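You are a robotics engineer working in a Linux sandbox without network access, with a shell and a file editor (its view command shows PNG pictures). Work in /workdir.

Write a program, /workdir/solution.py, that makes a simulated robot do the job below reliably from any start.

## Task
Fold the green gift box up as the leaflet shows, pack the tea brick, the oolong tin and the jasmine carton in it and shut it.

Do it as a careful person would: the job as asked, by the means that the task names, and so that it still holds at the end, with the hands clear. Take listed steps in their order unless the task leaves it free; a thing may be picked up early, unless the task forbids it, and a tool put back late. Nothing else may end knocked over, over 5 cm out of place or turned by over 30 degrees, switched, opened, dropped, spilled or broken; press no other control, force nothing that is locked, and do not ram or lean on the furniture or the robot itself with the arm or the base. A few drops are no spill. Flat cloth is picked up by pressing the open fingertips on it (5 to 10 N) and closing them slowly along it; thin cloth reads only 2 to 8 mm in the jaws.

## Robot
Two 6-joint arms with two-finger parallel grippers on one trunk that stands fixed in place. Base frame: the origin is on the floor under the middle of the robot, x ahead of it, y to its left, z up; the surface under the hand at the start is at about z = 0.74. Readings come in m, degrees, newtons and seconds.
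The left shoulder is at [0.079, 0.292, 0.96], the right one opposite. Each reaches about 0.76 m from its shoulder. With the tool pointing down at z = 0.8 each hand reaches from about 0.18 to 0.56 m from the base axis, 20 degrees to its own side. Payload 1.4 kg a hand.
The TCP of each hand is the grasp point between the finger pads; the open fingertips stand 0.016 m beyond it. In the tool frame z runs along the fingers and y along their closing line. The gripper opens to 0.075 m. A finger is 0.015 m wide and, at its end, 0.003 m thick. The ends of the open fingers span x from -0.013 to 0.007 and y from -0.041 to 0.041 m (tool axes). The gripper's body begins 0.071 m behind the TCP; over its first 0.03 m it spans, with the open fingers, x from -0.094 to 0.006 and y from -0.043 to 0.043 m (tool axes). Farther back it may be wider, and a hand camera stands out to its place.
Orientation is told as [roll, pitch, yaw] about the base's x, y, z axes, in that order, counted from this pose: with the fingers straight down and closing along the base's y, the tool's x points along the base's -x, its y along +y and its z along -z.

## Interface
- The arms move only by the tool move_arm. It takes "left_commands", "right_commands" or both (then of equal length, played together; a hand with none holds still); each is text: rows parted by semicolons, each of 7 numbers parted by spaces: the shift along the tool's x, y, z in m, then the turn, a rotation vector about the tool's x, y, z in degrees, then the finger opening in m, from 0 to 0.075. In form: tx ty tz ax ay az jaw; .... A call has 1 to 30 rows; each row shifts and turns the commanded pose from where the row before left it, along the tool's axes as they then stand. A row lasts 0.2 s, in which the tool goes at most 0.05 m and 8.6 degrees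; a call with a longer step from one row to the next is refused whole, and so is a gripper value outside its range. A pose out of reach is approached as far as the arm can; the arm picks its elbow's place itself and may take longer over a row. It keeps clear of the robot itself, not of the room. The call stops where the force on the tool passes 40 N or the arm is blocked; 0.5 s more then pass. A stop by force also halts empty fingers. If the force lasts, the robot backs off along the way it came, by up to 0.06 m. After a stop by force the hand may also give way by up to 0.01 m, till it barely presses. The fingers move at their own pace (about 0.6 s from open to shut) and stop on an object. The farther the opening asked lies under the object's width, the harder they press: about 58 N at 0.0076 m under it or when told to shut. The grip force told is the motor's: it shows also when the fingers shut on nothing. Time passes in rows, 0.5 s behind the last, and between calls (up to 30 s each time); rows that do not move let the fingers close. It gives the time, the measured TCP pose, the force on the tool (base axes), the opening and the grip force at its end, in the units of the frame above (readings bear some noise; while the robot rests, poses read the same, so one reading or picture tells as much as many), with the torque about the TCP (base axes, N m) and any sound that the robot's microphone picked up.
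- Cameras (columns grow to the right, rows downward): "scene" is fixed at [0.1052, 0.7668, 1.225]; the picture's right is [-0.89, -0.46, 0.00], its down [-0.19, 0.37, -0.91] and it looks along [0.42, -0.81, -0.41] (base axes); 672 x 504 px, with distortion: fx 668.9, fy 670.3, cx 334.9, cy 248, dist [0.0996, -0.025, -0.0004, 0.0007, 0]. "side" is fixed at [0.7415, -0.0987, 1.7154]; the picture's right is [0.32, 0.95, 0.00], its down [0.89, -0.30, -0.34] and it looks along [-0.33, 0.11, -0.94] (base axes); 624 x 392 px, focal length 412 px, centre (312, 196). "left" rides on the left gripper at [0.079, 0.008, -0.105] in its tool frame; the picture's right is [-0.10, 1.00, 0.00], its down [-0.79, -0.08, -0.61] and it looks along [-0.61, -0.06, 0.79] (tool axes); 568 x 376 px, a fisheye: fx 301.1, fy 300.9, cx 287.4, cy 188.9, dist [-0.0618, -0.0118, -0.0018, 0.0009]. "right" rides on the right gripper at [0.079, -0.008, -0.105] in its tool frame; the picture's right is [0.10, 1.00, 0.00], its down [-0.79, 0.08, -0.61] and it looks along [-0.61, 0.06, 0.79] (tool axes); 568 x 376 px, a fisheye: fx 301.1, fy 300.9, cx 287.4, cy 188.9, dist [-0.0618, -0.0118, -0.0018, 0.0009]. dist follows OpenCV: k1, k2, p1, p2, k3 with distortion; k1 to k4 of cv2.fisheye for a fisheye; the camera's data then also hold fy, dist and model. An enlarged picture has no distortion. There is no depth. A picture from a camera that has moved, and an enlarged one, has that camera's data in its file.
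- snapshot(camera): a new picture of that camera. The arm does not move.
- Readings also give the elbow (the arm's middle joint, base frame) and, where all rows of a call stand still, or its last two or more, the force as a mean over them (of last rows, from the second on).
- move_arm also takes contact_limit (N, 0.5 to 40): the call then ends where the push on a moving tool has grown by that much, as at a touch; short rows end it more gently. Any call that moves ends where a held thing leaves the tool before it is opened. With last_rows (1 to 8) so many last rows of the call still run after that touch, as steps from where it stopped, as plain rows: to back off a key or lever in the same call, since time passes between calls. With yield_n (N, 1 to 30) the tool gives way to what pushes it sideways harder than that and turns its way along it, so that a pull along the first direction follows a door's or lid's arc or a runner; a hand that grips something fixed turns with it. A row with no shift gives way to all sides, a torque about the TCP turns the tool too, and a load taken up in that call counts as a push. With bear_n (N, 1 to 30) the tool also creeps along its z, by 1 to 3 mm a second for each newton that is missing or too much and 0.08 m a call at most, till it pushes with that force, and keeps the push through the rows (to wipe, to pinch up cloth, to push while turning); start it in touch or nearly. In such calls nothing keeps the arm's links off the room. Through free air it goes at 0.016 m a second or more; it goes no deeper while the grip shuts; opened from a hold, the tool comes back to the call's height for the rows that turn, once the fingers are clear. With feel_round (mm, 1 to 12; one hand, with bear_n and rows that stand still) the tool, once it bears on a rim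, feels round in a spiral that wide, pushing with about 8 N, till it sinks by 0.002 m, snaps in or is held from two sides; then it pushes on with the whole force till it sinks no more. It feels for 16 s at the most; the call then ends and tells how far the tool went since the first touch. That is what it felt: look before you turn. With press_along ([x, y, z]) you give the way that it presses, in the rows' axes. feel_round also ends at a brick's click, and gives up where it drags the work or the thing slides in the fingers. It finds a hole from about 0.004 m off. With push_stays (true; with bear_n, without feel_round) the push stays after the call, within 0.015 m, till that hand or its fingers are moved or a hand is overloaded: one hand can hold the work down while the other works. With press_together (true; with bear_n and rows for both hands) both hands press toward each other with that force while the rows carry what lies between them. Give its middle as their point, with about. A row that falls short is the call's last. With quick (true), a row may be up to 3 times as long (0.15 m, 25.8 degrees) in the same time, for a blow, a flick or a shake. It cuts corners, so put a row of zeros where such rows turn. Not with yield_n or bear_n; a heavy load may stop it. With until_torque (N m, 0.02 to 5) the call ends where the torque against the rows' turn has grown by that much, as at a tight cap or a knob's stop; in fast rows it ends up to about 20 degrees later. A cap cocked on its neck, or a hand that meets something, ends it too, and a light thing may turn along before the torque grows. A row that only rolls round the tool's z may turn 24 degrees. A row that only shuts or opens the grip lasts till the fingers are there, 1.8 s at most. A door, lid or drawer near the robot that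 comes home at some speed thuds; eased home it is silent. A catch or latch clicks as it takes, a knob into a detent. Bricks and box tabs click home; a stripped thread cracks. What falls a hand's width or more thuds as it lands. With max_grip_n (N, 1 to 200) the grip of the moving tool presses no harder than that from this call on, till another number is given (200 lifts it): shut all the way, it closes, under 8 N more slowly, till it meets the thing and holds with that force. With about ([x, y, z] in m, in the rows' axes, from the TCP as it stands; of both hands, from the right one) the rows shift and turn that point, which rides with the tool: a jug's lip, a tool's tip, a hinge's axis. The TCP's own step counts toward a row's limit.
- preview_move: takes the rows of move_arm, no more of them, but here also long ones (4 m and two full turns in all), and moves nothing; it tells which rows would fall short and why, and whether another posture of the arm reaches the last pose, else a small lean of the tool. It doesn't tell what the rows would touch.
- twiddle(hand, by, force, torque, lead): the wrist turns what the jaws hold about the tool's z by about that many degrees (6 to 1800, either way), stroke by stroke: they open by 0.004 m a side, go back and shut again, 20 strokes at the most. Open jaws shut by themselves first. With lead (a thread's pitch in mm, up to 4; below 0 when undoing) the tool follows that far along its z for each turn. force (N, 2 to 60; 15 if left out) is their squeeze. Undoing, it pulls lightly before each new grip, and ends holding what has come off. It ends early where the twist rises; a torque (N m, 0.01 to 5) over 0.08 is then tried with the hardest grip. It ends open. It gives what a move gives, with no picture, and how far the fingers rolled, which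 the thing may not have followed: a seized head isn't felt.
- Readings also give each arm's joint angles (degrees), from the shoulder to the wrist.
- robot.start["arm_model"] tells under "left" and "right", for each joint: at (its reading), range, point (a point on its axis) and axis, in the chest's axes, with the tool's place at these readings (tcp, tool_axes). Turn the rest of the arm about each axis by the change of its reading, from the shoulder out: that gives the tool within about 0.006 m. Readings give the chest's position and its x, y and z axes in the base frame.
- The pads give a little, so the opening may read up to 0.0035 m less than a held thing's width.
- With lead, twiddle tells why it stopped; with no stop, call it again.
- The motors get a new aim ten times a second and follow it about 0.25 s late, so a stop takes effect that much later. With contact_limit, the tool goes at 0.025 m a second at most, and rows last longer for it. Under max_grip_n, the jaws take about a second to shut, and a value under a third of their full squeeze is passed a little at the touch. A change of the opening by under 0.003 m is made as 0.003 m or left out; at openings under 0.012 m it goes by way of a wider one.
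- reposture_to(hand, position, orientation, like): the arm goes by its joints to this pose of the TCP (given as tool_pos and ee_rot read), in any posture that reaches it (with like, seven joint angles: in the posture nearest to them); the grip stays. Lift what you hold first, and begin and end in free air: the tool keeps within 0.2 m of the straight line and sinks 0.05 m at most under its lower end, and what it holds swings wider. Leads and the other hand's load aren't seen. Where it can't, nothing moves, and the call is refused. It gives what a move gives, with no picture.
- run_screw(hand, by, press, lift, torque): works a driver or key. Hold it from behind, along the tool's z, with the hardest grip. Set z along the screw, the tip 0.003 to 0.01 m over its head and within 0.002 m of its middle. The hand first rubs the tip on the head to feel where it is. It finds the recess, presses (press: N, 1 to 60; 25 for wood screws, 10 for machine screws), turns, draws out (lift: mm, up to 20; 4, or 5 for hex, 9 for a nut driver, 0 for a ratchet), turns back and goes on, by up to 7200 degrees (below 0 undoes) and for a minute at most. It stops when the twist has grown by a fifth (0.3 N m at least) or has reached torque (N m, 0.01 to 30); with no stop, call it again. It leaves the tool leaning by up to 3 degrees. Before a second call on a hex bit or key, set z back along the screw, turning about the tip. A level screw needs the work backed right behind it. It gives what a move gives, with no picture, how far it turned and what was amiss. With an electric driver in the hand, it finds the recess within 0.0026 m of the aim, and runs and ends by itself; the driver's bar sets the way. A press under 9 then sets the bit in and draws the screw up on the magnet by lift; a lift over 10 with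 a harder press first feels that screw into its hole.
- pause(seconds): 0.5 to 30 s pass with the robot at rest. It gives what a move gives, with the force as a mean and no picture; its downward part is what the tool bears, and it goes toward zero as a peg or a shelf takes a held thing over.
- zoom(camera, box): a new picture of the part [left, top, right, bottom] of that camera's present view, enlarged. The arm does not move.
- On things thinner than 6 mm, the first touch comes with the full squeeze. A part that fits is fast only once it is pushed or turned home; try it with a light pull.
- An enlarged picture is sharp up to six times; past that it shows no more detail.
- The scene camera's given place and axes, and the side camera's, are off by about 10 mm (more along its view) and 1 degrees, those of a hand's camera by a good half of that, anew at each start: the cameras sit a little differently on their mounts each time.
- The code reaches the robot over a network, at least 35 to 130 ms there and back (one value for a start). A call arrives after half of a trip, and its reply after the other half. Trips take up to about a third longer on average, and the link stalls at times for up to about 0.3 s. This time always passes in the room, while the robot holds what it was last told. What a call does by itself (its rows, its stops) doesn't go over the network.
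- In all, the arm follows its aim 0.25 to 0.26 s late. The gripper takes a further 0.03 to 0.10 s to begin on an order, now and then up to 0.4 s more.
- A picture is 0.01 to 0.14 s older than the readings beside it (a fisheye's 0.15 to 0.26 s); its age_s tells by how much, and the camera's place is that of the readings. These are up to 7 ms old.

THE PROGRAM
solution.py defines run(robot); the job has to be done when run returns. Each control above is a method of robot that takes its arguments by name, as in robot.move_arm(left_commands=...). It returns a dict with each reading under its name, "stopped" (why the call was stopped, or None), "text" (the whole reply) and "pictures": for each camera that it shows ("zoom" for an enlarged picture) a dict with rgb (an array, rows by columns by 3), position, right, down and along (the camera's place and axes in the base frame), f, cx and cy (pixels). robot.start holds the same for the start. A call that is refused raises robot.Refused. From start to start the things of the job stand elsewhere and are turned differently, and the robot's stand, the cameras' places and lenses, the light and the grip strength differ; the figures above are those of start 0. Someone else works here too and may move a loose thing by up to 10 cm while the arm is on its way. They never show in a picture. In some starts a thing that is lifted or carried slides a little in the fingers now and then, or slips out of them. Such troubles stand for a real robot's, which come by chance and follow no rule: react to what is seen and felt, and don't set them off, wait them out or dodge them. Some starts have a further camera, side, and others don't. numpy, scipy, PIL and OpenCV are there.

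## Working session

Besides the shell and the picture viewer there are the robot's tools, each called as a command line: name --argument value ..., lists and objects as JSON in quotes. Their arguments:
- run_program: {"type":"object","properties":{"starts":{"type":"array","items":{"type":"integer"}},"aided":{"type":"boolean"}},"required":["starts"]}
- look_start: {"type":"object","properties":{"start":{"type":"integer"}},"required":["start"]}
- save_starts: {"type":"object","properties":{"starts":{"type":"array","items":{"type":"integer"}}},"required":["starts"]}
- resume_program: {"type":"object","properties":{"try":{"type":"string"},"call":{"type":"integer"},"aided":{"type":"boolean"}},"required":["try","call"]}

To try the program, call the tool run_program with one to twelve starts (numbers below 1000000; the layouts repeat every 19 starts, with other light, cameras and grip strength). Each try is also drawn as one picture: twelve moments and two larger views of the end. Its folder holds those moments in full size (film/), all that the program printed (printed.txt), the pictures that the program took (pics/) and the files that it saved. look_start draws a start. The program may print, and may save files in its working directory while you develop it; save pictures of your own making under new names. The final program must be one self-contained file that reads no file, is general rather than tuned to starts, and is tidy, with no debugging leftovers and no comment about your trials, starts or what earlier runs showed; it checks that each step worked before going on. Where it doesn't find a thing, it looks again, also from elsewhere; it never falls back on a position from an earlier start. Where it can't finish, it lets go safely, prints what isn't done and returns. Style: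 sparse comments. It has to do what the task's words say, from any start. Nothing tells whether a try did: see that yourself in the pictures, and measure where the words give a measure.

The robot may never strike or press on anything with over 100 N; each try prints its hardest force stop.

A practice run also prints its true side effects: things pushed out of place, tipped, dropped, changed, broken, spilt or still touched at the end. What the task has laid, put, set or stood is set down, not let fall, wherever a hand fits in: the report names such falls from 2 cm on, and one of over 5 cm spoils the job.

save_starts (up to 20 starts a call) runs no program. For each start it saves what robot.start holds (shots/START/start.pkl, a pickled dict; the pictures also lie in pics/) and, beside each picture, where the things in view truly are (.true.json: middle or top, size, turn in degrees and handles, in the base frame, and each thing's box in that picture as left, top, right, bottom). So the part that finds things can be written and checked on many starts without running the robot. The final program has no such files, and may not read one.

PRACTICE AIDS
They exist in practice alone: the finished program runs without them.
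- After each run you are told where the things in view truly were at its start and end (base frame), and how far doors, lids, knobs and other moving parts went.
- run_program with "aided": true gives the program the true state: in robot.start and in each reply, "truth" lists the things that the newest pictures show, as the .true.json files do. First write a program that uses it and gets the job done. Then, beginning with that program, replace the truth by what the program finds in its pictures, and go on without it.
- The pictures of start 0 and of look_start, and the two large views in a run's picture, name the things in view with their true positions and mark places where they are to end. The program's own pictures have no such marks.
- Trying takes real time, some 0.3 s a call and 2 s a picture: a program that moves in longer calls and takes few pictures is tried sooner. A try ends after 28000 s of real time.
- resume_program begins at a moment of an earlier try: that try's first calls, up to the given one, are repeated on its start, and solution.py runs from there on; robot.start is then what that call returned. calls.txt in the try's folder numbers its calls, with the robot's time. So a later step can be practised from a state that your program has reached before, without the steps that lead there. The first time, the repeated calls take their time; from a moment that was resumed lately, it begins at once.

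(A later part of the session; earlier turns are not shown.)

```bash
cd /workdir/dev; ls; wc -l s*.py; cat mk.sh; cat s10_math.py s20_box.py
```

```text
box.py
cal1.py
cal2.py
cal3.py
cal_6.pkl
cal_7.pkl
cals.py
cam.py
col.py
dbg.py
dry.py
ds.py
dv.py
e1.py
e10.py
e11.py
e12.py
e2.py
e3.py
e4.py
e5.py
e6.py
e7.py
e8.py
e9.py
ed.py
fits.pkl
flat.py
fr.py
geo.py
kin.py
lib0.py
lib1.py
looks.pkl
mk.sh
mont.py
off.py
old
rect.py
s10_math.py
s20_box.py
s30_flat.py
s35_view.py
s40_rig.py
s50_cal.py
s60_job.py
s70_fold.py
s80_pack.py
s85_lid.py
s90_task.py
stiff.py
t1.py
t10.py
t11.py
t12.py
t13.py
t14.py
t15.py
t16.py
t17.py
t18.py
t19.py
t2.py
t20.py
t21.py
t22.py
t23.py
t3.py
t30.py
t31.py
t32.py
t33.py
t34.py
t35.py
t36.py
t37.py
t38.py
t4.py
t5.py
t6.py
t7.py
t8.py
t9.py
tr.sh
v.py
x1.py
x10.py
x12.py
x2.py
x3.py
x4.py
x5.py
x6.py
x7.py
x8.py
x9.py
xlib.py
z.py
  175 s10_math.py
  116 s20_box.py
   65 s30_flat.py
  222 s35_view.py
  149 s40_rig.py
   78 s50_cal.py
  187 s60_job.py
  271 s70_fold.py
   87 s80_pack.py
  121 s85_lid.py
  161 s90_task.py
   21 stiff.py
 1653 total
#!/bin/bash
# mk.sh FILE [RUN CALL]
cd /workdir/dev; cat s[0-9]*_*.py dbg.py xlib.py $1 > ../solution.py
if [ -n "$2" ]; then python3 - $2 $3 >> ../solution.py <<'P'
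import sys,glob,pickle,base64,zlib
L=pickle.load(open(glob.glob("/workdir/runs/"+sys.argv[1]+"*")[0]+'/log.pkl','rb'));n=int(sys.argv[2])
e=[x for x in L['log'] if x['n']==n][0];r={}
for x in L['log']:
    if x['n']<=n: r.update(x['reply'])
r['truth']=list({t['name']:t for x in L['log'] if x['n']<=n for t in x['reply'].get('truth') or []}.values())
print('RESUME=pickle.loads(__import__("zlib").decompress(__import__("base64").b64decode(%r)))'%base64.b64encode(zlib.compress(pickle.dumps(dict(e=e,reply=r,model=L['model'])))).decode())
P
fi
python3 -c "import ast;ast.parse(open('../solution.py').read())"
"""Folds the green gift box from its flat blank, packs the three teas and shuts the lid."""
import re
from contextlib import suppress

import cv2
import numpy as np
from scipy.optimize import least_squares
from scipy.spatial import cKDTree
from scipy.spatial.transform import Rotation

X, Y, Z = np.eye(3)
LEFT, RIGHT = 'left', 'right'
DOWN = np.diag([-1., 1., -1.])
TABLE = 0.74


class GiveUp(Exception):
    """The job cannot be finished."""


class Hitch(Exception):
    """One attempt has gone wrong; the hands must withdraw before the next."""


def unit(v):
    v = np.asarray(v, float)
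    return v / np.linalg.norm(v, axis=-1, keepdims=True)


def spin(axis, rad):
    k = np.array([[0, -axis[2], axis[1]], [axis[2], 0, -axis[0]], [-axis[1], axis[0], 0]])
    return np.eye(3) + np.sin(rad) * k + (1 - np.cos(rad)) * k @ k


def rot(axis, deg):
    return spin(unit(axis), np.radians(deg))


def rotvec(R):
    return Rotation.from_matrix(R).as_rotvec()


def pose(R=np.eye(3), p=(0, 0, 0)):
    M = np.eye(4)
    M[:3, :3], M[:3, 3] = R, p
    return M


def inv(M):
    return pose(M[:3, :3].T, -M[:3, :3].T @ M[:3, 3])


def twist(v):
    angle = np.linalg.norm(v[3:])
    return pose(spin(v[3:] / angle, angle) if angle > 0 else np.eye(3), v[:3])


def untwist(M):
    return np.r_[M[:3, 3], rotvec(M[:3, :3])]


def apply(M, p):
    return np.asarray(p, float) @ M[:3, :3].T + M[:3, 3]


def flat_pose(x, y, yaw, z=TABLE):
    return pose(rot(Z, yaw), (x, y, z))


def yaw_of(M):
    return np.degrees(np.arctan2(M[1, 0], M[0, 0]))


def wrap(deg):
    return (deg + 180) % 360 - 180


def attitude(along, stalk):
    """Tool axes with the fingers pointing `along` and the camera stalk toward `stalk`."""
    z = unit(along)
    x = unit(np.asarray(stalk, float) - z * (z @ stalk))
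    return np.c_[x, np.cross(z, x), z]


class Chain:
    """Kinematics of one arm, as its joints read."""
    MOVING = [0, 1, 3, 4, 5, 6]

    def __init__(self, model, chest):
        k = self.MOVING
        self.rest = np.radians(np.array(model['at'])[k])
        self.limits = np.radians(np.array(model['range'])[k])
        self.points = np.array(model['point'])[k] + chest
        self.axes = unit(np.array(model['axis'])[k])
        self.tool = pose(Rotation.from_matrix(np.array(model['tool_axes']).T).as_matrix(), model['tcp'] + chest)

    def full(self, q):
        R, p, points, axes = np.eye(3), np.zeros(3), [], []
        for point, axis, angle in zip(self.points, self.axes, q - self.rest):
            points.append(R @ point + p)
            axes.append(R @ axis)
            turn = spin(axis, angle)
            p, R = p + R @ (point - turn @ point), R @ turn
        M, points, axes = pose(R, p) @ self.tool, np.array(points), np.array(axes)
        return M, np.r_[np.cross(axes, M[:3, 3] - points).T, axes.T], points

    def fk(self, q):
        return self.full(q)[0]

    def ik(self, M, q, limits=None, lever=0.2):
        """The nearest joints within the limits, and how many metres and radians they miss M by."""
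        low, high = (self.limits if limits is None else limits).T
        for _ in range(40):
            F, J, _ = self.full(q)
            err = np.r_[M[:3, 3] - F[:3, 3], lever * rotvec(M[:3, :3] @ F[:3, :3].T)]
            J[3:] *= lever
            for _ in range(2):
                step = np.linalg.solve(J.T @ J + (1e-5 + 0.1 * err @ err) * np.eye(6), J.T @ err)
                J[:, (q <= low) & (step < 0) | (q >= high) & (step > 0)] = 0
            if np.abs(step).max() < 1e-5:
                break
            q = np.clip(q + step * min(1, 0.4 / np.abs(step).max()), low, high)
        return q, np.linalg.norm(err[:3]), np.linalg.norm(err[3:]) / lever


class Picture:
    """An image with its lens model and the camera's pose in the base frame."""

    def __init__(self, data):
        self.rgb = data['rgb']
        self.h, self.w = self.rgb.shape[:2]
        axes = np.c_[data['right'], data['down'], data['along']]
        self.pose = pose(Rotation.from_matrix(axes).as_matrix(), data['position'])
        self.f = np.array([data['f'], data.get('fy', data['f'])])
        self.c = np.array([data['cx'], data['cy']], float)
        self.k = np.array(data.get('dist', [0] * 5), float)
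        self.fisheye = data.get('model') == 'fisheye'

    def pixels(self, P):
        k = self.k
        if self.fisheye:
            r = np.hypot(P[..., 0], P[..., 1]) + 1e-12
            t = np.minimum(np.arctan2(r, P[..., 2]), 1.5)
            xy = P[..., :2] * (t * np.polyval([*k[3::-1], 1], t * t) / r)[..., None]
        else:
            xy = P[..., :2] / np.maximum(P[..., 2:], 1e-3)
            x, y = xy[..., 0], xy[..., 1]
            r2 = np.minimum(x * x + y * y, 1.)
            skew = np.stack([2 * k[2] * x * y + k[3] * (r2 + 2 * x * x), k[2] * (r2 + 2 * y * y) + 2 * k[3] * x * y], -1)
            xy = xy * np.polyval([k[4], k[1], k[0], 1], r2)[..., None] + skew
        return xy * self.f + self.c

    def project(self, P, camera=None):
        camera = self.pose if camera is None else camera
        return self.pixels((np.asarray(P, float) - camera[:3, 3]) @ camera[:3, :3])

    def rays(self, uv):
        d = (np.asarray(uv, float) - self.c) / self.f
        if self.fisheye:
            r = np.linalg.norm(d, axis=-1) + 1e-12
            t = r
            for _ in range(12):
                t = r / np.polyval([*self.k[3::-1], 1], np.minimum(t, 1.4) ** 2)
            return np.concatenate([d * (np.sin(t) / r)[..., None], np.cos(t)[..., None]], -1)
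        v = np.concatenate([d, np.ones_like(d[..., :1])], -1)
        for _ in range(6):
            v[..., :2] += d - (self.pixels(v) - self.c) / self.f
        return unit(v)


def sample(image, uv, outside=np.nan, method=cv2.INTER_LINEAR):
    uv = np.clip(uv, -1e4, 1e4).astype(np.float32) - 0.5
    return cv2.remap(image, uv[..., 0], uv[..., 1], method, borderValue=(outside,) * 4)


# Box frame: origin on the table under the middle of the base, x to the right, y toward the lid.
HALF = 0.0015


def card_panels():
    """name: (parent, point on the crease, crease axis, outline on the flat blank)."""
    def across_x(half):
        return half + [(-x, y) for x, y in half[::-1]]

    def across_y(half):
        return half + [(x, -y) for x, y in half[::-1]]

    front = [(90, -54), (90, -111.5), (10.7, -111.5), (9.3, -106.2), (5.3, -102.2), (0.1, -100.8)]
    tuck = [(77, 216.2), (77, 247), (75.5, 254.7), (71.1, 261.1), (64.7, 265.5), (57, 267)]
    ear = [(90, 57.3), (135.5, 57.3), (139.2, 61), (139.2, 93.5), (114.2, 107.8), (90, 109.3)]
    wing = [(82, 113.9), (90.4, 115.3), (97.8, 118.8), (105.5, 124.5), (114, 133.7), (122.2, 144.6),
            (130.3, 158.4), (130.3, 192), (82, 208.5)]
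    cut = {'base': (None, (0, 0), X, across_x([(93, -54), (93, 54)])),
           'front': ('base', (0, -54), -X, across_x(front)),
           'back': ('base', (0, 54), X, across_x([(90, 54), (90, 112)])),
           'lid': ('back', (0, 112), X, across_x([(82, 112), (82, 216.2)])),
           'tuck': ('lid', (0, 216.2), X, across_x(tuck))}
    sides = {'front ear': ('front', 90, [(x, -y) for x, y in ear]),
             'back ear': ('back', 90, ear),
             'outer': ('base', 93, across_y([(93, 54), (98, 55), (151.3, 55)])),
             'top': ('outer', 151.3, across_y([(151.3, 51.2), (158, 50.9)])),
             'inner': ('top', 158, across_y([(158, 50.9), (213, 48.2)])),
             'wing': ('lid', 82, wing)}
    for name, (parent, crease, outline) in sides.items():
        for side in (-1, 1):
            middle = side * crease, (outline[0][1] + outline[-1][1]) / 2
            cut[name, side] = (parent if parent in cut else (parent, side), middle, -side * Y,
                               [(side * x, y) for x, y in outline])
    panels = {}
    for name, (parent, crease, axis, outline) in cut.items():
        outline = np.array(outline, np.float32) / 1000
        if cv2.contourArea(outline, True) < 0:
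            outline = outline[::-1].copy()
        panels[name] = (parent, np.r_[np.array(crease) / 1000, HALF], axis, outline)
    return panels


PANELS = card_panels()
NAMES = list(PANELS)
SLOTS = [np.array([(84, 16.7), (84, 39.5), (88.7, 39.5), (88.7, 16.7)])[::sx * sy] * (sx, sy) / 1000
         for sx in (1, -1) for sy in (1, -1)]
CENTROID = np.array([0, 0.055, 0])


def panel_frames(angles):
    """For each panel, what takes its points from the flat blank to the box frame."""
    frames = {'base': np.eye(4)}
    for name, (parent, crease, axis, _) in PANELS.items():
        if parent:
            R = rot(axis, angles.get(name, 0.))
            frames[name] = frames[parent] @ pose(R, crease - R @ crease)
    return frames


def edge_samples(step=0.003):
    """Points along all outlines: their panel, the panel across the edge (-1 if cut), place, direction."""
    rows = []
    for i, name in enumerate(NAMES):
        for loop in [PANELS[name][3]] + (SLOTS if name == 'base' else []):
            for a, b in zip(loop, np.roll(loop, -1, 0)):
                count, d = int(round(np.linalg.norm(b - a) / step)), unit(b - a)
                for p in a + np.outer(np.arange(count) + 0.5, b - a) / max(count, 1):
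                    beyond = float(p[0] + d[1] * 5e-4), float(p[1] - d[0] * 5e-4)
                    across = [j for j, other in enumerate(NAMES)
                              if j != i and cv2.pointPolygonTest(PANELS[other][3], beyond, False) > 0]
                    rows.append((i, (across + [-1])[0], *p, HALF, *d, 0))
    rows = np.array(rows)
    return rows[:, 0].astype(int), rows[:, 1].astype(int), rows[:, 2:5], rows[:, 5:8]


EDGE_PANEL, EDGE_ACROSS, EDGE_POINT, EDGE_DIR = edge_samples()


def box_points(angles, step=0.008):
    """Points all over the panels, in the box frame."""
    frames, points = panel_frames(angles), []
    for name, (*_, outline) in PANELS.items():
        low, high = outline.min(0), outline.max(0)
        grid = np.stack(np.meshgrid(*[np.linspace(a, b, int((b - a) / step) + 2) for a, b in zip(low, high)]), -1).reshape(-1, 2)
        grid = grid[[cv2.pointPolygonTest(outline, (float(x), float(y)), True) > -0.003 for x, y in grid]]
        points.append(apply(frames[name], np.c_[grid, np.full(len(grid), HALF)]))
    return np.concatenate(points)


class Crease:
    """A crease in the base frame. Angles count from the unfolded panel, x along the crease."""

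    def __init__(self, box, name, angles):
        parent, point, axis, _ = PANELS[name]
        frame = box @ panel_frames(angles)[parent]
        self.origin, self.up = apply(frame, point), frame[:3, 2]
        axis = frame[:3, :3] @ axis
        self.out, self.ahead = np.cross(self.up, axis), axis * np.sign(axis @ (1, 0, 1))

    def ray(self, angle):
        return np.cos(np.radians(angle)) * self.out + np.sin(np.radians(angle)) * self.up

    def point(self, angle, radius, x=0., outside=0.):
        return self.origin + radius * self.ray(angle) - outside * self.ray(angle + 90) + x * self.ahead

    def angle(self, p):
        return (np.degrees(np.arctan2((p - self.origin) @ self.up, (p - self.origin) @ self.out)) + 90) % 360 - 90

    def radius(self, p):
        return np.linalg.norm(np.cross(p - self.origin, self.ahead))

    def astride(self, angle, pitch=0.):
        """Tool axes with a finger on either face of the panel, the wrist drawn toward the robot by pitch."""
        return attitude(self.ahead * np.tan(np.radians(pitch)) - self.ray(angle), -self.ahead)
```

```bash
cd /workdir/dev; cat s30_flat.py s35_view.py
```

```text
def greenness(rgb):
    a = rgb.astype(np.float32)
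    return (a[..., 1] - a[..., 0] + 0.6) / (a[..., 1] + a[..., 0] + 12)


def find_blank(views):
    """Rough pose of the flat blank from (picture, camera pose) pairs, and how well it matches."""
    cell = 0.005
    xs, ys = np.arange(-0.1, 0.95, cell), np.arange(-0.65, 0.65, cell)
    grid = np.stack([*np.meshgrid(xs, ys, indexing='ij'), np.full((len(xs), len(ys)), TABLE)], -1)
    vote = np.zeros(grid.shape[:2], np.float32)
    for picture, camera in views:
        seen = np.nan_to_num(sample(greenness(picture.rgb), picture.project(grid, camera)))
        vote += np.clip(seen / 0.1, -1, 1)
    vote, best = np.clip(vote, -1, 1), (-1, None)
    for yaw in range(0, 360, 3):
        shape = np.zeros((117, 117), np.uint8)
        for *_, outline in PANELS.values():
            corners = outline @ rot(Z, yaw)[:2, :2].T / cell + 58
            cv2.fillPoly(shape, [np.round(corners[:, ::-1]).astype(np.int32)], 1)
        rim = cv2.dilate(shape, np.ones((11, 11), np.uint8)) - shape
        template = (shape / shape.sum() - rim / rim.sum()).astype(np.float32) / 2
        _, score, _, (j, i) = cv2.minMaxLoc(cv2.matchTemplate(vote, template, cv2.TM_CCORR))
        if score > best[0]:
            best = score, flat_pose(xs[i + 58], ys[j + 58], yaw)
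    return best[::-1]


def find_edges(rgb, uv, normal, width):
    """Where green ends along each normal: whether it does within the width, and how many pixels off."""
    if not len(uv):
        return np.zeros(0, bool), np.zeros(0)
    steps, rows = np.arange(-width - 2, width + 2.1, 0.5), np.arange(len(uv))
    colours = sample(rgb, uv[:, None] + normal[:, None] * steps[:, None])
    profile, hue, steps = np.nan_to_num(colours[..., 1] - colours[..., 0]), greenness(colours), steps[4:-4]
    drop = profile[:, 3:-5] - profile[:, 5:-3]
    score = np.where((hue[:, :-8] > 0.06) & (hue[:, 8:] < 0.06), drop, 0) * np.exp(-0.5 * (steps / width) ** 2)
    j = np.clip(score.argmax(1), 1, len(steps) - 2)
    a, b, c = drop[rows, j - 1], drop[rows, j], drop[rows, j + 1]
    return score[rows, j] > 2, steps[j] + 0.5 * np.clip(0.5 * (a - c) / np.minimum(a - 2 * b + c, -1e-6), -1, 1)


def fit_flat(picture, camera, widths=(25, 16, 10, 6, 4, 3, 3)):
    """Refines the camera's pose in the box frame on the flat blank's outline: pose, information, inliers."""
    cut = EDGE_ACROSS < 0
    P, D = EDGE_POINT[cut] + HALF * Z, EDGE_DIR[cut]
    smooth = cv2.GaussianBlur(picture.rgb.astype(np.float32), (0, 0), 0.6)
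    for width in widths:
        uv = picture.project(P, camera)
        normal = unit(picture.project(P + D * 1e-3, camera) - uv + 1e-9) @ [[0, 1], [-1, 0]]
        normal *= np.sign(((picture.project(P + np.cross(D, Z) * 1e-3, camera) - uv) * normal).sum(1))[:, None]
        found, offset = find_edges(smooth, uv, normal, width)
        if found.sum() < 20:
            return camera, None, 0
        err = offset[found]
        J = np.array([((picture.project(P, camera @ twist(v)) - uv) * normal).sum(1) for v in np.eye(6) * 1e-5])
        J, x = J.T[found] / 1e-5, np.zeros(6)
        for _ in range(6):
            weight = 1 / (1 + ((err - J @ x) / (width / 5)) ** 2) ** 2
            info = J.T @ (J * weight[:, None])
            x = np.linalg.solve(info + np.diag([1e4] * 3 + [4e2] * 3) * width, J.T @ (weight * err))
        camera = camera @ twist(x)
    return camera, info, int((np.abs(err - J @ x) < 1.2).sum())


WOOD = np.array([125., 88., 58.])
TABLE_GRID = np.stack(np.meshgrid(np.arange(0.3, 0.6, 0.01), np.arange(-0.45, 0.45, 0.01), [TABLE]), -1)[:, :, 0]


class View:
    """A picture from a known camera pose, tinted so that the table's wood has its usual colour."""

    def __init__(self, picture, camera, mount=None):
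        self.picture, self.camera = picture, camera
        rgb = cv2.GaussianBlur(picture.rgb.astype(np.float32), (0, 0), 0.4 + picture.f[0] / 1200)
        wood = np.nan_to_num(sample(rgb, picture.project(TABLE_GRID, camera))).reshape(-1, 3)
        wood = wood[(wood[:, 0] > 1.1 * wood[:, 1]) & (wood.sum(1) > 50)]
        self.rgb = rgb * (WOOD / np.median(wood, 0)).astype(np.float32) if len(wood) > 20 else rgb
        self.free = np.ones(rgb.shape[:2], np.float32)
        for side in (-1, 1) if mount is not None else ():
            hull = cv2.convexHull(picture.project(finger_outline(side), mount).astype(np.int32))
            cv2.fillConvexPoly(self.free, hull, 0)
            cv2.polylines(self.free, [hull], True, 0, int(picture.f[0] / 40))

    def project(self, P):
        return self.picture.project(P, self.camera)

    def green(self):
        """How green each pixel is, from 0 to 1, and the same with thin lines closed."""
        green = np.clip((greenness(self.rgb) - 0.02) / 0.08, 0, 1)
        size = int(self.picture.f[0] / 130) * 2 + 1
        return green, cv2.morphologyEx(green, cv2.MORPH_CLOSE, cv2.getStructuringElement(cv2.MORPH_ELLIPSE, (size, size)))


def slab(name):
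    """A panel's outline on both faces, its sides' outward normals and which of them are cut edges."""
    a = PANELS[name][3].astype(float)
    normals = unit(np.roll(a, -1, 0) - a) @ [[0, -1], [1, 0]]
    beyond = (a + np.roll(a, -1, 0)) / 2 + 5e-4 * normals
    cut = [all(cv2.pointPolygonTest(outline, tuple(p), False) < 0 for *_, outline in PANELS.values()) for p in beyond]
    return np.array([np.c_[a, np.full(len(a), z)] for z in (0, 2 * HALF)]), normals, np.array(cut)


SLABS = {name: slab(name) for name in NAMES}
GOLD = np.array([[(x * (74.2 + w), 164.1 + y * (45.1 + w), 0) for x, y in ((1, 1), (-1, 1), (-1, -1), (1, -1))] for w in (1, -1)]) / 1000
RANGES = {'front': (-3, 125), 'back': (-3, 125), 'lid': (-30, 94), 'tuck': (-5, 120), 'front ear': (-45, 120), 'back ear': (-45, 120),
          'outer': (-2, 95), 'top': (-2, 100), 'inner': (-2, 110), 'wing': (-15, 125)}


def model_edges():
    """Points on the outlines of both faces and of the lid's gold frame: panel, place, direction, outward normal."""
    k = (np.abs(np.abs(EDGE_POINT[:, :2]) - (0.115, 0.056)) > (0.025, 0.003)).any(1)  # the slits beside the ears do not show
    panel, point, direction = [EDGE_PANEL[k]] * 2, [EDGE_POINT[k] - HALF * Z, EDGE_POINT[k] + HALF * Z], [EDGE_DIR[k]] * 2
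    normal = [np.cross(EDGE_DIR[k], Z)] * 2
    for a, b in zip(GOLD.reshape(-1, 3), np.roll(GOLD, -1, 1).reshape(-1, 3)):
        panel.append(np.full(30, NAMES.index('lid')))
        point.append(np.linspace(a, b, 32)[1:-1])
        direction.append(np.tile(unit(b - a), (30, 1)))
        normal.append(np.zeros((30, 3)))
    return [np.concatenate(part) for part in (panel, point, direction, normal)]


MODEL_EDGES = model_edges()


def hanging_on(name):
    """The panel and all that turn with it."""
    return [name] + [panel for child in NAMES if PANELS[child][0] == name for panel in hanging_on(child)]


def render(picture, eye, angles, scale=1., names=NAMES, under=None):
    """Inverse depth and label of each pixel of a pinhole picture: 0, or twice the panel's number, plus 1 where it is not green."""
    size = np.array([int(picture.w * scale), int(picture.h * scale)])
    depth, label = (a.copy() for a in under) if under else (np.zeros(size[::-1], np.float32), np.zeros(size[::-1], np.uint8))
    f, c, frames = picture.f * scale, picture.c * scale - 0.5, panel_frames(angles)
    for name in names:
        (faces, normals, cut), M, code = SLABS[name], eye @ frames[name], 2 * NAMES.index(name) + 2
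        P, origin = apply(M, faces), -M[:3, 3] @ M[:3, :3]
        uv, near = P[..., :2] / np.maximum(P[..., 2:], 0.02) * f + c, int(origin[2] > HALF)
        low, high = np.maximum(uv.min((0, 1)), 0).astype(int), np.minimum(uv.max((0, 1)) + 2, size).astype(int)
        if (high <= low).any():
            continue
        patch, corners = np.zeros((high - low)[::-1], np.uint8), np.round((uv - low) * 16).astype(np.int32)
        cv2.fillPoly(patch, [corners[near]], code, shift=4)
        for k in np.flatnonzero(((origin[:2] - faces[0, :, :2]) * normals).sum(1) > 0):
            cv2.fillConvexPoly(patch, corners[[0, 1, 1, 0], [k, k, k + 1 - len(cut), k + 1 - len(cut)]], code + int(cut[k]), shift=4)
        if name == 'lid' and not near:
            cv2.fillPoly(patch, np.round((picture.pixels(apply(M, GOLD)) * scale - 0.5 - low) * 16).astype(np.int32), code + 1, shift=4)
        plane = (M[:3, 2] / (M[:3, 2] @ P[near, 0] + 1e-9)).astype(np.float32)
        u, v = (((np.arange(low[k], high[k]) - c[k]) / f[k]).astype(np.float32) for k in (0, 1))
        nearness = np.clip(plane[0] * u + (plane[1] * v + plane[2])[:, None], 1 / P[..., 2].max(), 1 / P[..., 2].min())
        part = np.s_[low[1]:high[1], low[0]:high[0]]
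        seen = (patch > 0) & (nearness > depth[part])
        np.copyto(depth[part], nearness, where=seen)
        np.copyto(label[part], patch, where=seen)
    return depth, label


def search_pose(views, box, angles):
    """Where the box, folded like this, lies best within the green of all the views."""
    cell, reach, half = 0.006, 24, 72
    steps = np.arange(-half, half + 1) * cell
    points = box_points(angles, 0.018)
    grid = np.stack(np.meshgrid(steps, steps, np.arange(0, points[:, 2].max() + cell, cell), indexing='ij'), -1) + box[:3, 3]
    volume = sum(sample((2 * view.green()[1] - 1) * view.free, view.project(grid.reshape(len(steps), -1, 3)), 0) for view in views)
    volume, best = volume.reshape(grid.shape[:3]) / len(views), (-9,)
    shifts = steps[half - reach:half + reach + 1]
    for turn in range(-180, 180, 4):
        R = rot(Z, turn) @ box[:3, :3]
        cells = np.maximum(np.round(points @ R.T / cell).astype(int) + (half - reach, half - reach, 0), 0)
        score = np.mean([volume[i:i + len(shifts), j:j + len(shifts), k] for i, j, k in cells], 0)
        score = score - 0.4 * np.hypot(shifts[:, None], shifts) - min(abs(turn) * 0.002, 0.05)
        i, j = np.unravel_index(score.argmax(), score.shape)
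        if score[i, j] > best[0]:
            best = score[i, j], pose(R, box[:3, 3] + (shifts[i], shifts[j], 0))
    return best[1]


class BoxFit:
    """Fits the box's place and its creases' angles to enlarged pictures."""
    SCALE = 0.5

    def __init__(self, views, box, angles):
        self.views, self.box, self.angles = views, box, dict(angles)
        self.cameras = [view.camera for view in views]
        self.maps = []
        for view in views:
            green, closed = view.green()
            lines = 4 * cv2.GaussianBlur(closed - green, (0, 0), 2.) - closed
            self.maps.append([cv2.resize(a * view.free, None, fx=self.SCALE, fy=self.SCALE, interpolation=cv2.INTER_AREA)
                              for a in (2 * closed - 1, lines)])

    def draw(self, box, angles, names=NAMES, under=(None, None)):
        return [render(view.picture, inv(camera) @ box, angles, self.SCALE, names, layers)
                for view, camera, layers in zip(self.views, self.cameras, under)]

    def score(self, drawings):
        """The green that the card covers and the lines that its cut edges lie on, in square millimetres."""
        return sum((cv2.sumElems(cv2.copyTo(solid, label))[0] + cv2.sumElems(cv2.copyTo(lines, label & 1))[0])
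                   * (430 / self.SCALE / view.picture.f[0]) ** 2 for (_, label), (solid, lines), view in zip(drawings, self.maps, self.views))

    def rate(self, box):
        return self.score(self.draw(box, self.angles))

    def align(self, guesses):
        """Takes the best of these places and shifts it for as long as the outline fits better."""
        self.box = max(guesses, key=self.rate)
        best = self.rate(self.box)
        for size in (4, 2, 1):
            for move in np.r_[np.eye(3), -np.eye(3)] * (0.003, 0.003, 1.2) * size:
                while (merit := self.rate(self.box @ flat_pose(*move, 0))) > best:
                    best, self.box = merit, self.box @ flat_pose(*move, 0)

    def scan(self, name):
        """Tries a crease's whole range; it stays as it is unless the pictures speak against that."""
        moving = hanging_on(name)
        rest = self.draw(self.box, self.angles, [other for other in NAMES if other not in moving])
        rate = lambda angle: self.score(self.draw(self.box, {**self.angles, name: angle}, moving, rest))
        options = np.arange(*RANGES[name if name in RANGES else name[0]], 3.)
        best = max(options, key=rate)
        if rate(best) > rate(self.angles[name]) + 100:
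            self.angles[name] = float(best)

    def unpack(self, x):
        box = pose(spin(Z, x[2]) @ self.box[:3, :3], self.box[:3, 3] + (*x[:2], 0))
        angles = {name: self.angles[name] + np.degrees(turn) for name, turn in zip(NAMES, [0, *x[3:]])}
        return box, angles, [camera @ twist(v) for camera, v in zip(self.cameras, x[len(NAMES) + 2:].reshape(-1, 6))]

    def edge_pixels(self, x, chosen, shift=0.):
        box, angles, cameras = self.unpack(x)
        frames, (panel, point, direction, _) = box @ np.array([*map(panel_frames(angles).get, NAMES)]), MODEL_EDGES
        return [view.picture.project(np.einsum('nij,nj->ni', frames[panel[k], :3, :3], point[k] + shift * direction[k]) + frames[panel[k], :3, 3], camera)
                for view, camera, k in zip(self.views, cameras, chosen)]

    def match_edges(self, x, width):
        """For each view: which model edges part green from not green, their normals, and how far off they are seen."""
        panel, point, _, outward = MODEL_EDGES
        box, angles, cameras = self.unpack(x)
        frames, everything, matches = panel_frames(angles), [slice(None)] * len(self.views), []
        for view, camera, uv, ahead in zip(self.views, cameras, self.edge_pixels(x, everything), self.edge_pixels(x, everything, 1e-3)):
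            label = render(view.picture, inv(camera) @ box, angles)[1].astype(np.float32)
            sight = np.array([apply(inv(box @ frames[name]), camera[:3, 3]) for name in NAMES])[panel] - point
            facing = (sight[:, 2] * (point[:, 2] - HALF) > 0) | ((sight * outward).sum(1) > 0)
            normal = unit(ahead - uv + 1e-9) @ [[0, 1], [-1, 0]]
            spots = uv[:, None] + normal[:, None] * np.array([-1.7, 1.7])[:, None]
            sides = sample(label, spots, 0, cv2.INTER_NEAREST).astype(int)
            green = (sides > 0) & (sides % 2 == 0)
            clear = (sample(view.free, spots, 0).min(1) > 0.9) & (sample(view.rgb, spots, 0).max((1, 2)) > 12)
            k = np.flatnonzero(facing & clear & (green[:, 0] != green[:, 1]) & (sides // 2 - 1 == panel[:, None]).any(1))
            normal = normal[k] * np.where(green[k, :1], 1, -1)
            found, offset = find_edges(view.rgb, uv[k], normal, width)
            matches.append((k[found], normal[found], offset[found], len(k)))
        return zip(*matches)

    def refine(self, widths, place=(0.02, 0.2), creases=0.1, cameras=(0.0005, 0.002)):
        """Draws the model's edges onto those in the pictures; the arguments tell how freely each part may move."""
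        firm = np.r_[place[0], place, [creases] * (len(NAMES) - 1), np.tile(np.repeat(cameras, 3), len(self.views))] ** -2.
        x = np.zeros(len(firm))
        for width in widths:
            chosen, normals, offsets, counts = self.match_edges(x, width)
            across = lambda x: (np.concatenate(self.edge_pixels(x, chosen)) * np.concatenate(normals)).sum(1)
            here, err, step = across(x), np.concatenate(offsets), np.zeros(len(x))
            J = np.array([across(x + d) - here for d in np.eye(len(x)) * 1e-6]).T / 1e-6
            for scale in (2, 3, 4, 4, 4, 4):
                weight = 0.3 / (1 + ((err - J @ step) * scale / width) ** 2) ** 2
                step = np.linalg.solve(J.T @ (J * weight[:, None]) + np.diag(firm), J.T @ (weight * err) - firm * x)
            x = x + step
        self.box, self.angles, self.cameras = self.unpack(x)
        self.agreement = (np.abs(err - J @ step) < 1.5).sum() / max(sum(counts), 200)

    def solve(self, changed, guess):
        """The whole fit; `changed` names the creases that have most likely moved."""
        self.align([self.box, guess])
        self.refine((10, 5), creases=0.004)
        for name in changed * (1 + (len(changed) > 1)):
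            self.scan(name)
        for _ in range(4):
            self.refine((10, 6, 3))
            before = dict(self.angles)
            for name in NAMES[1:]:
                self.scan(name)
            if all(abs(self.angles[name] - before[name]) < 12 for name in NAMES):
                break
        self.refine((8, 5, 3, 3))
        return self
```

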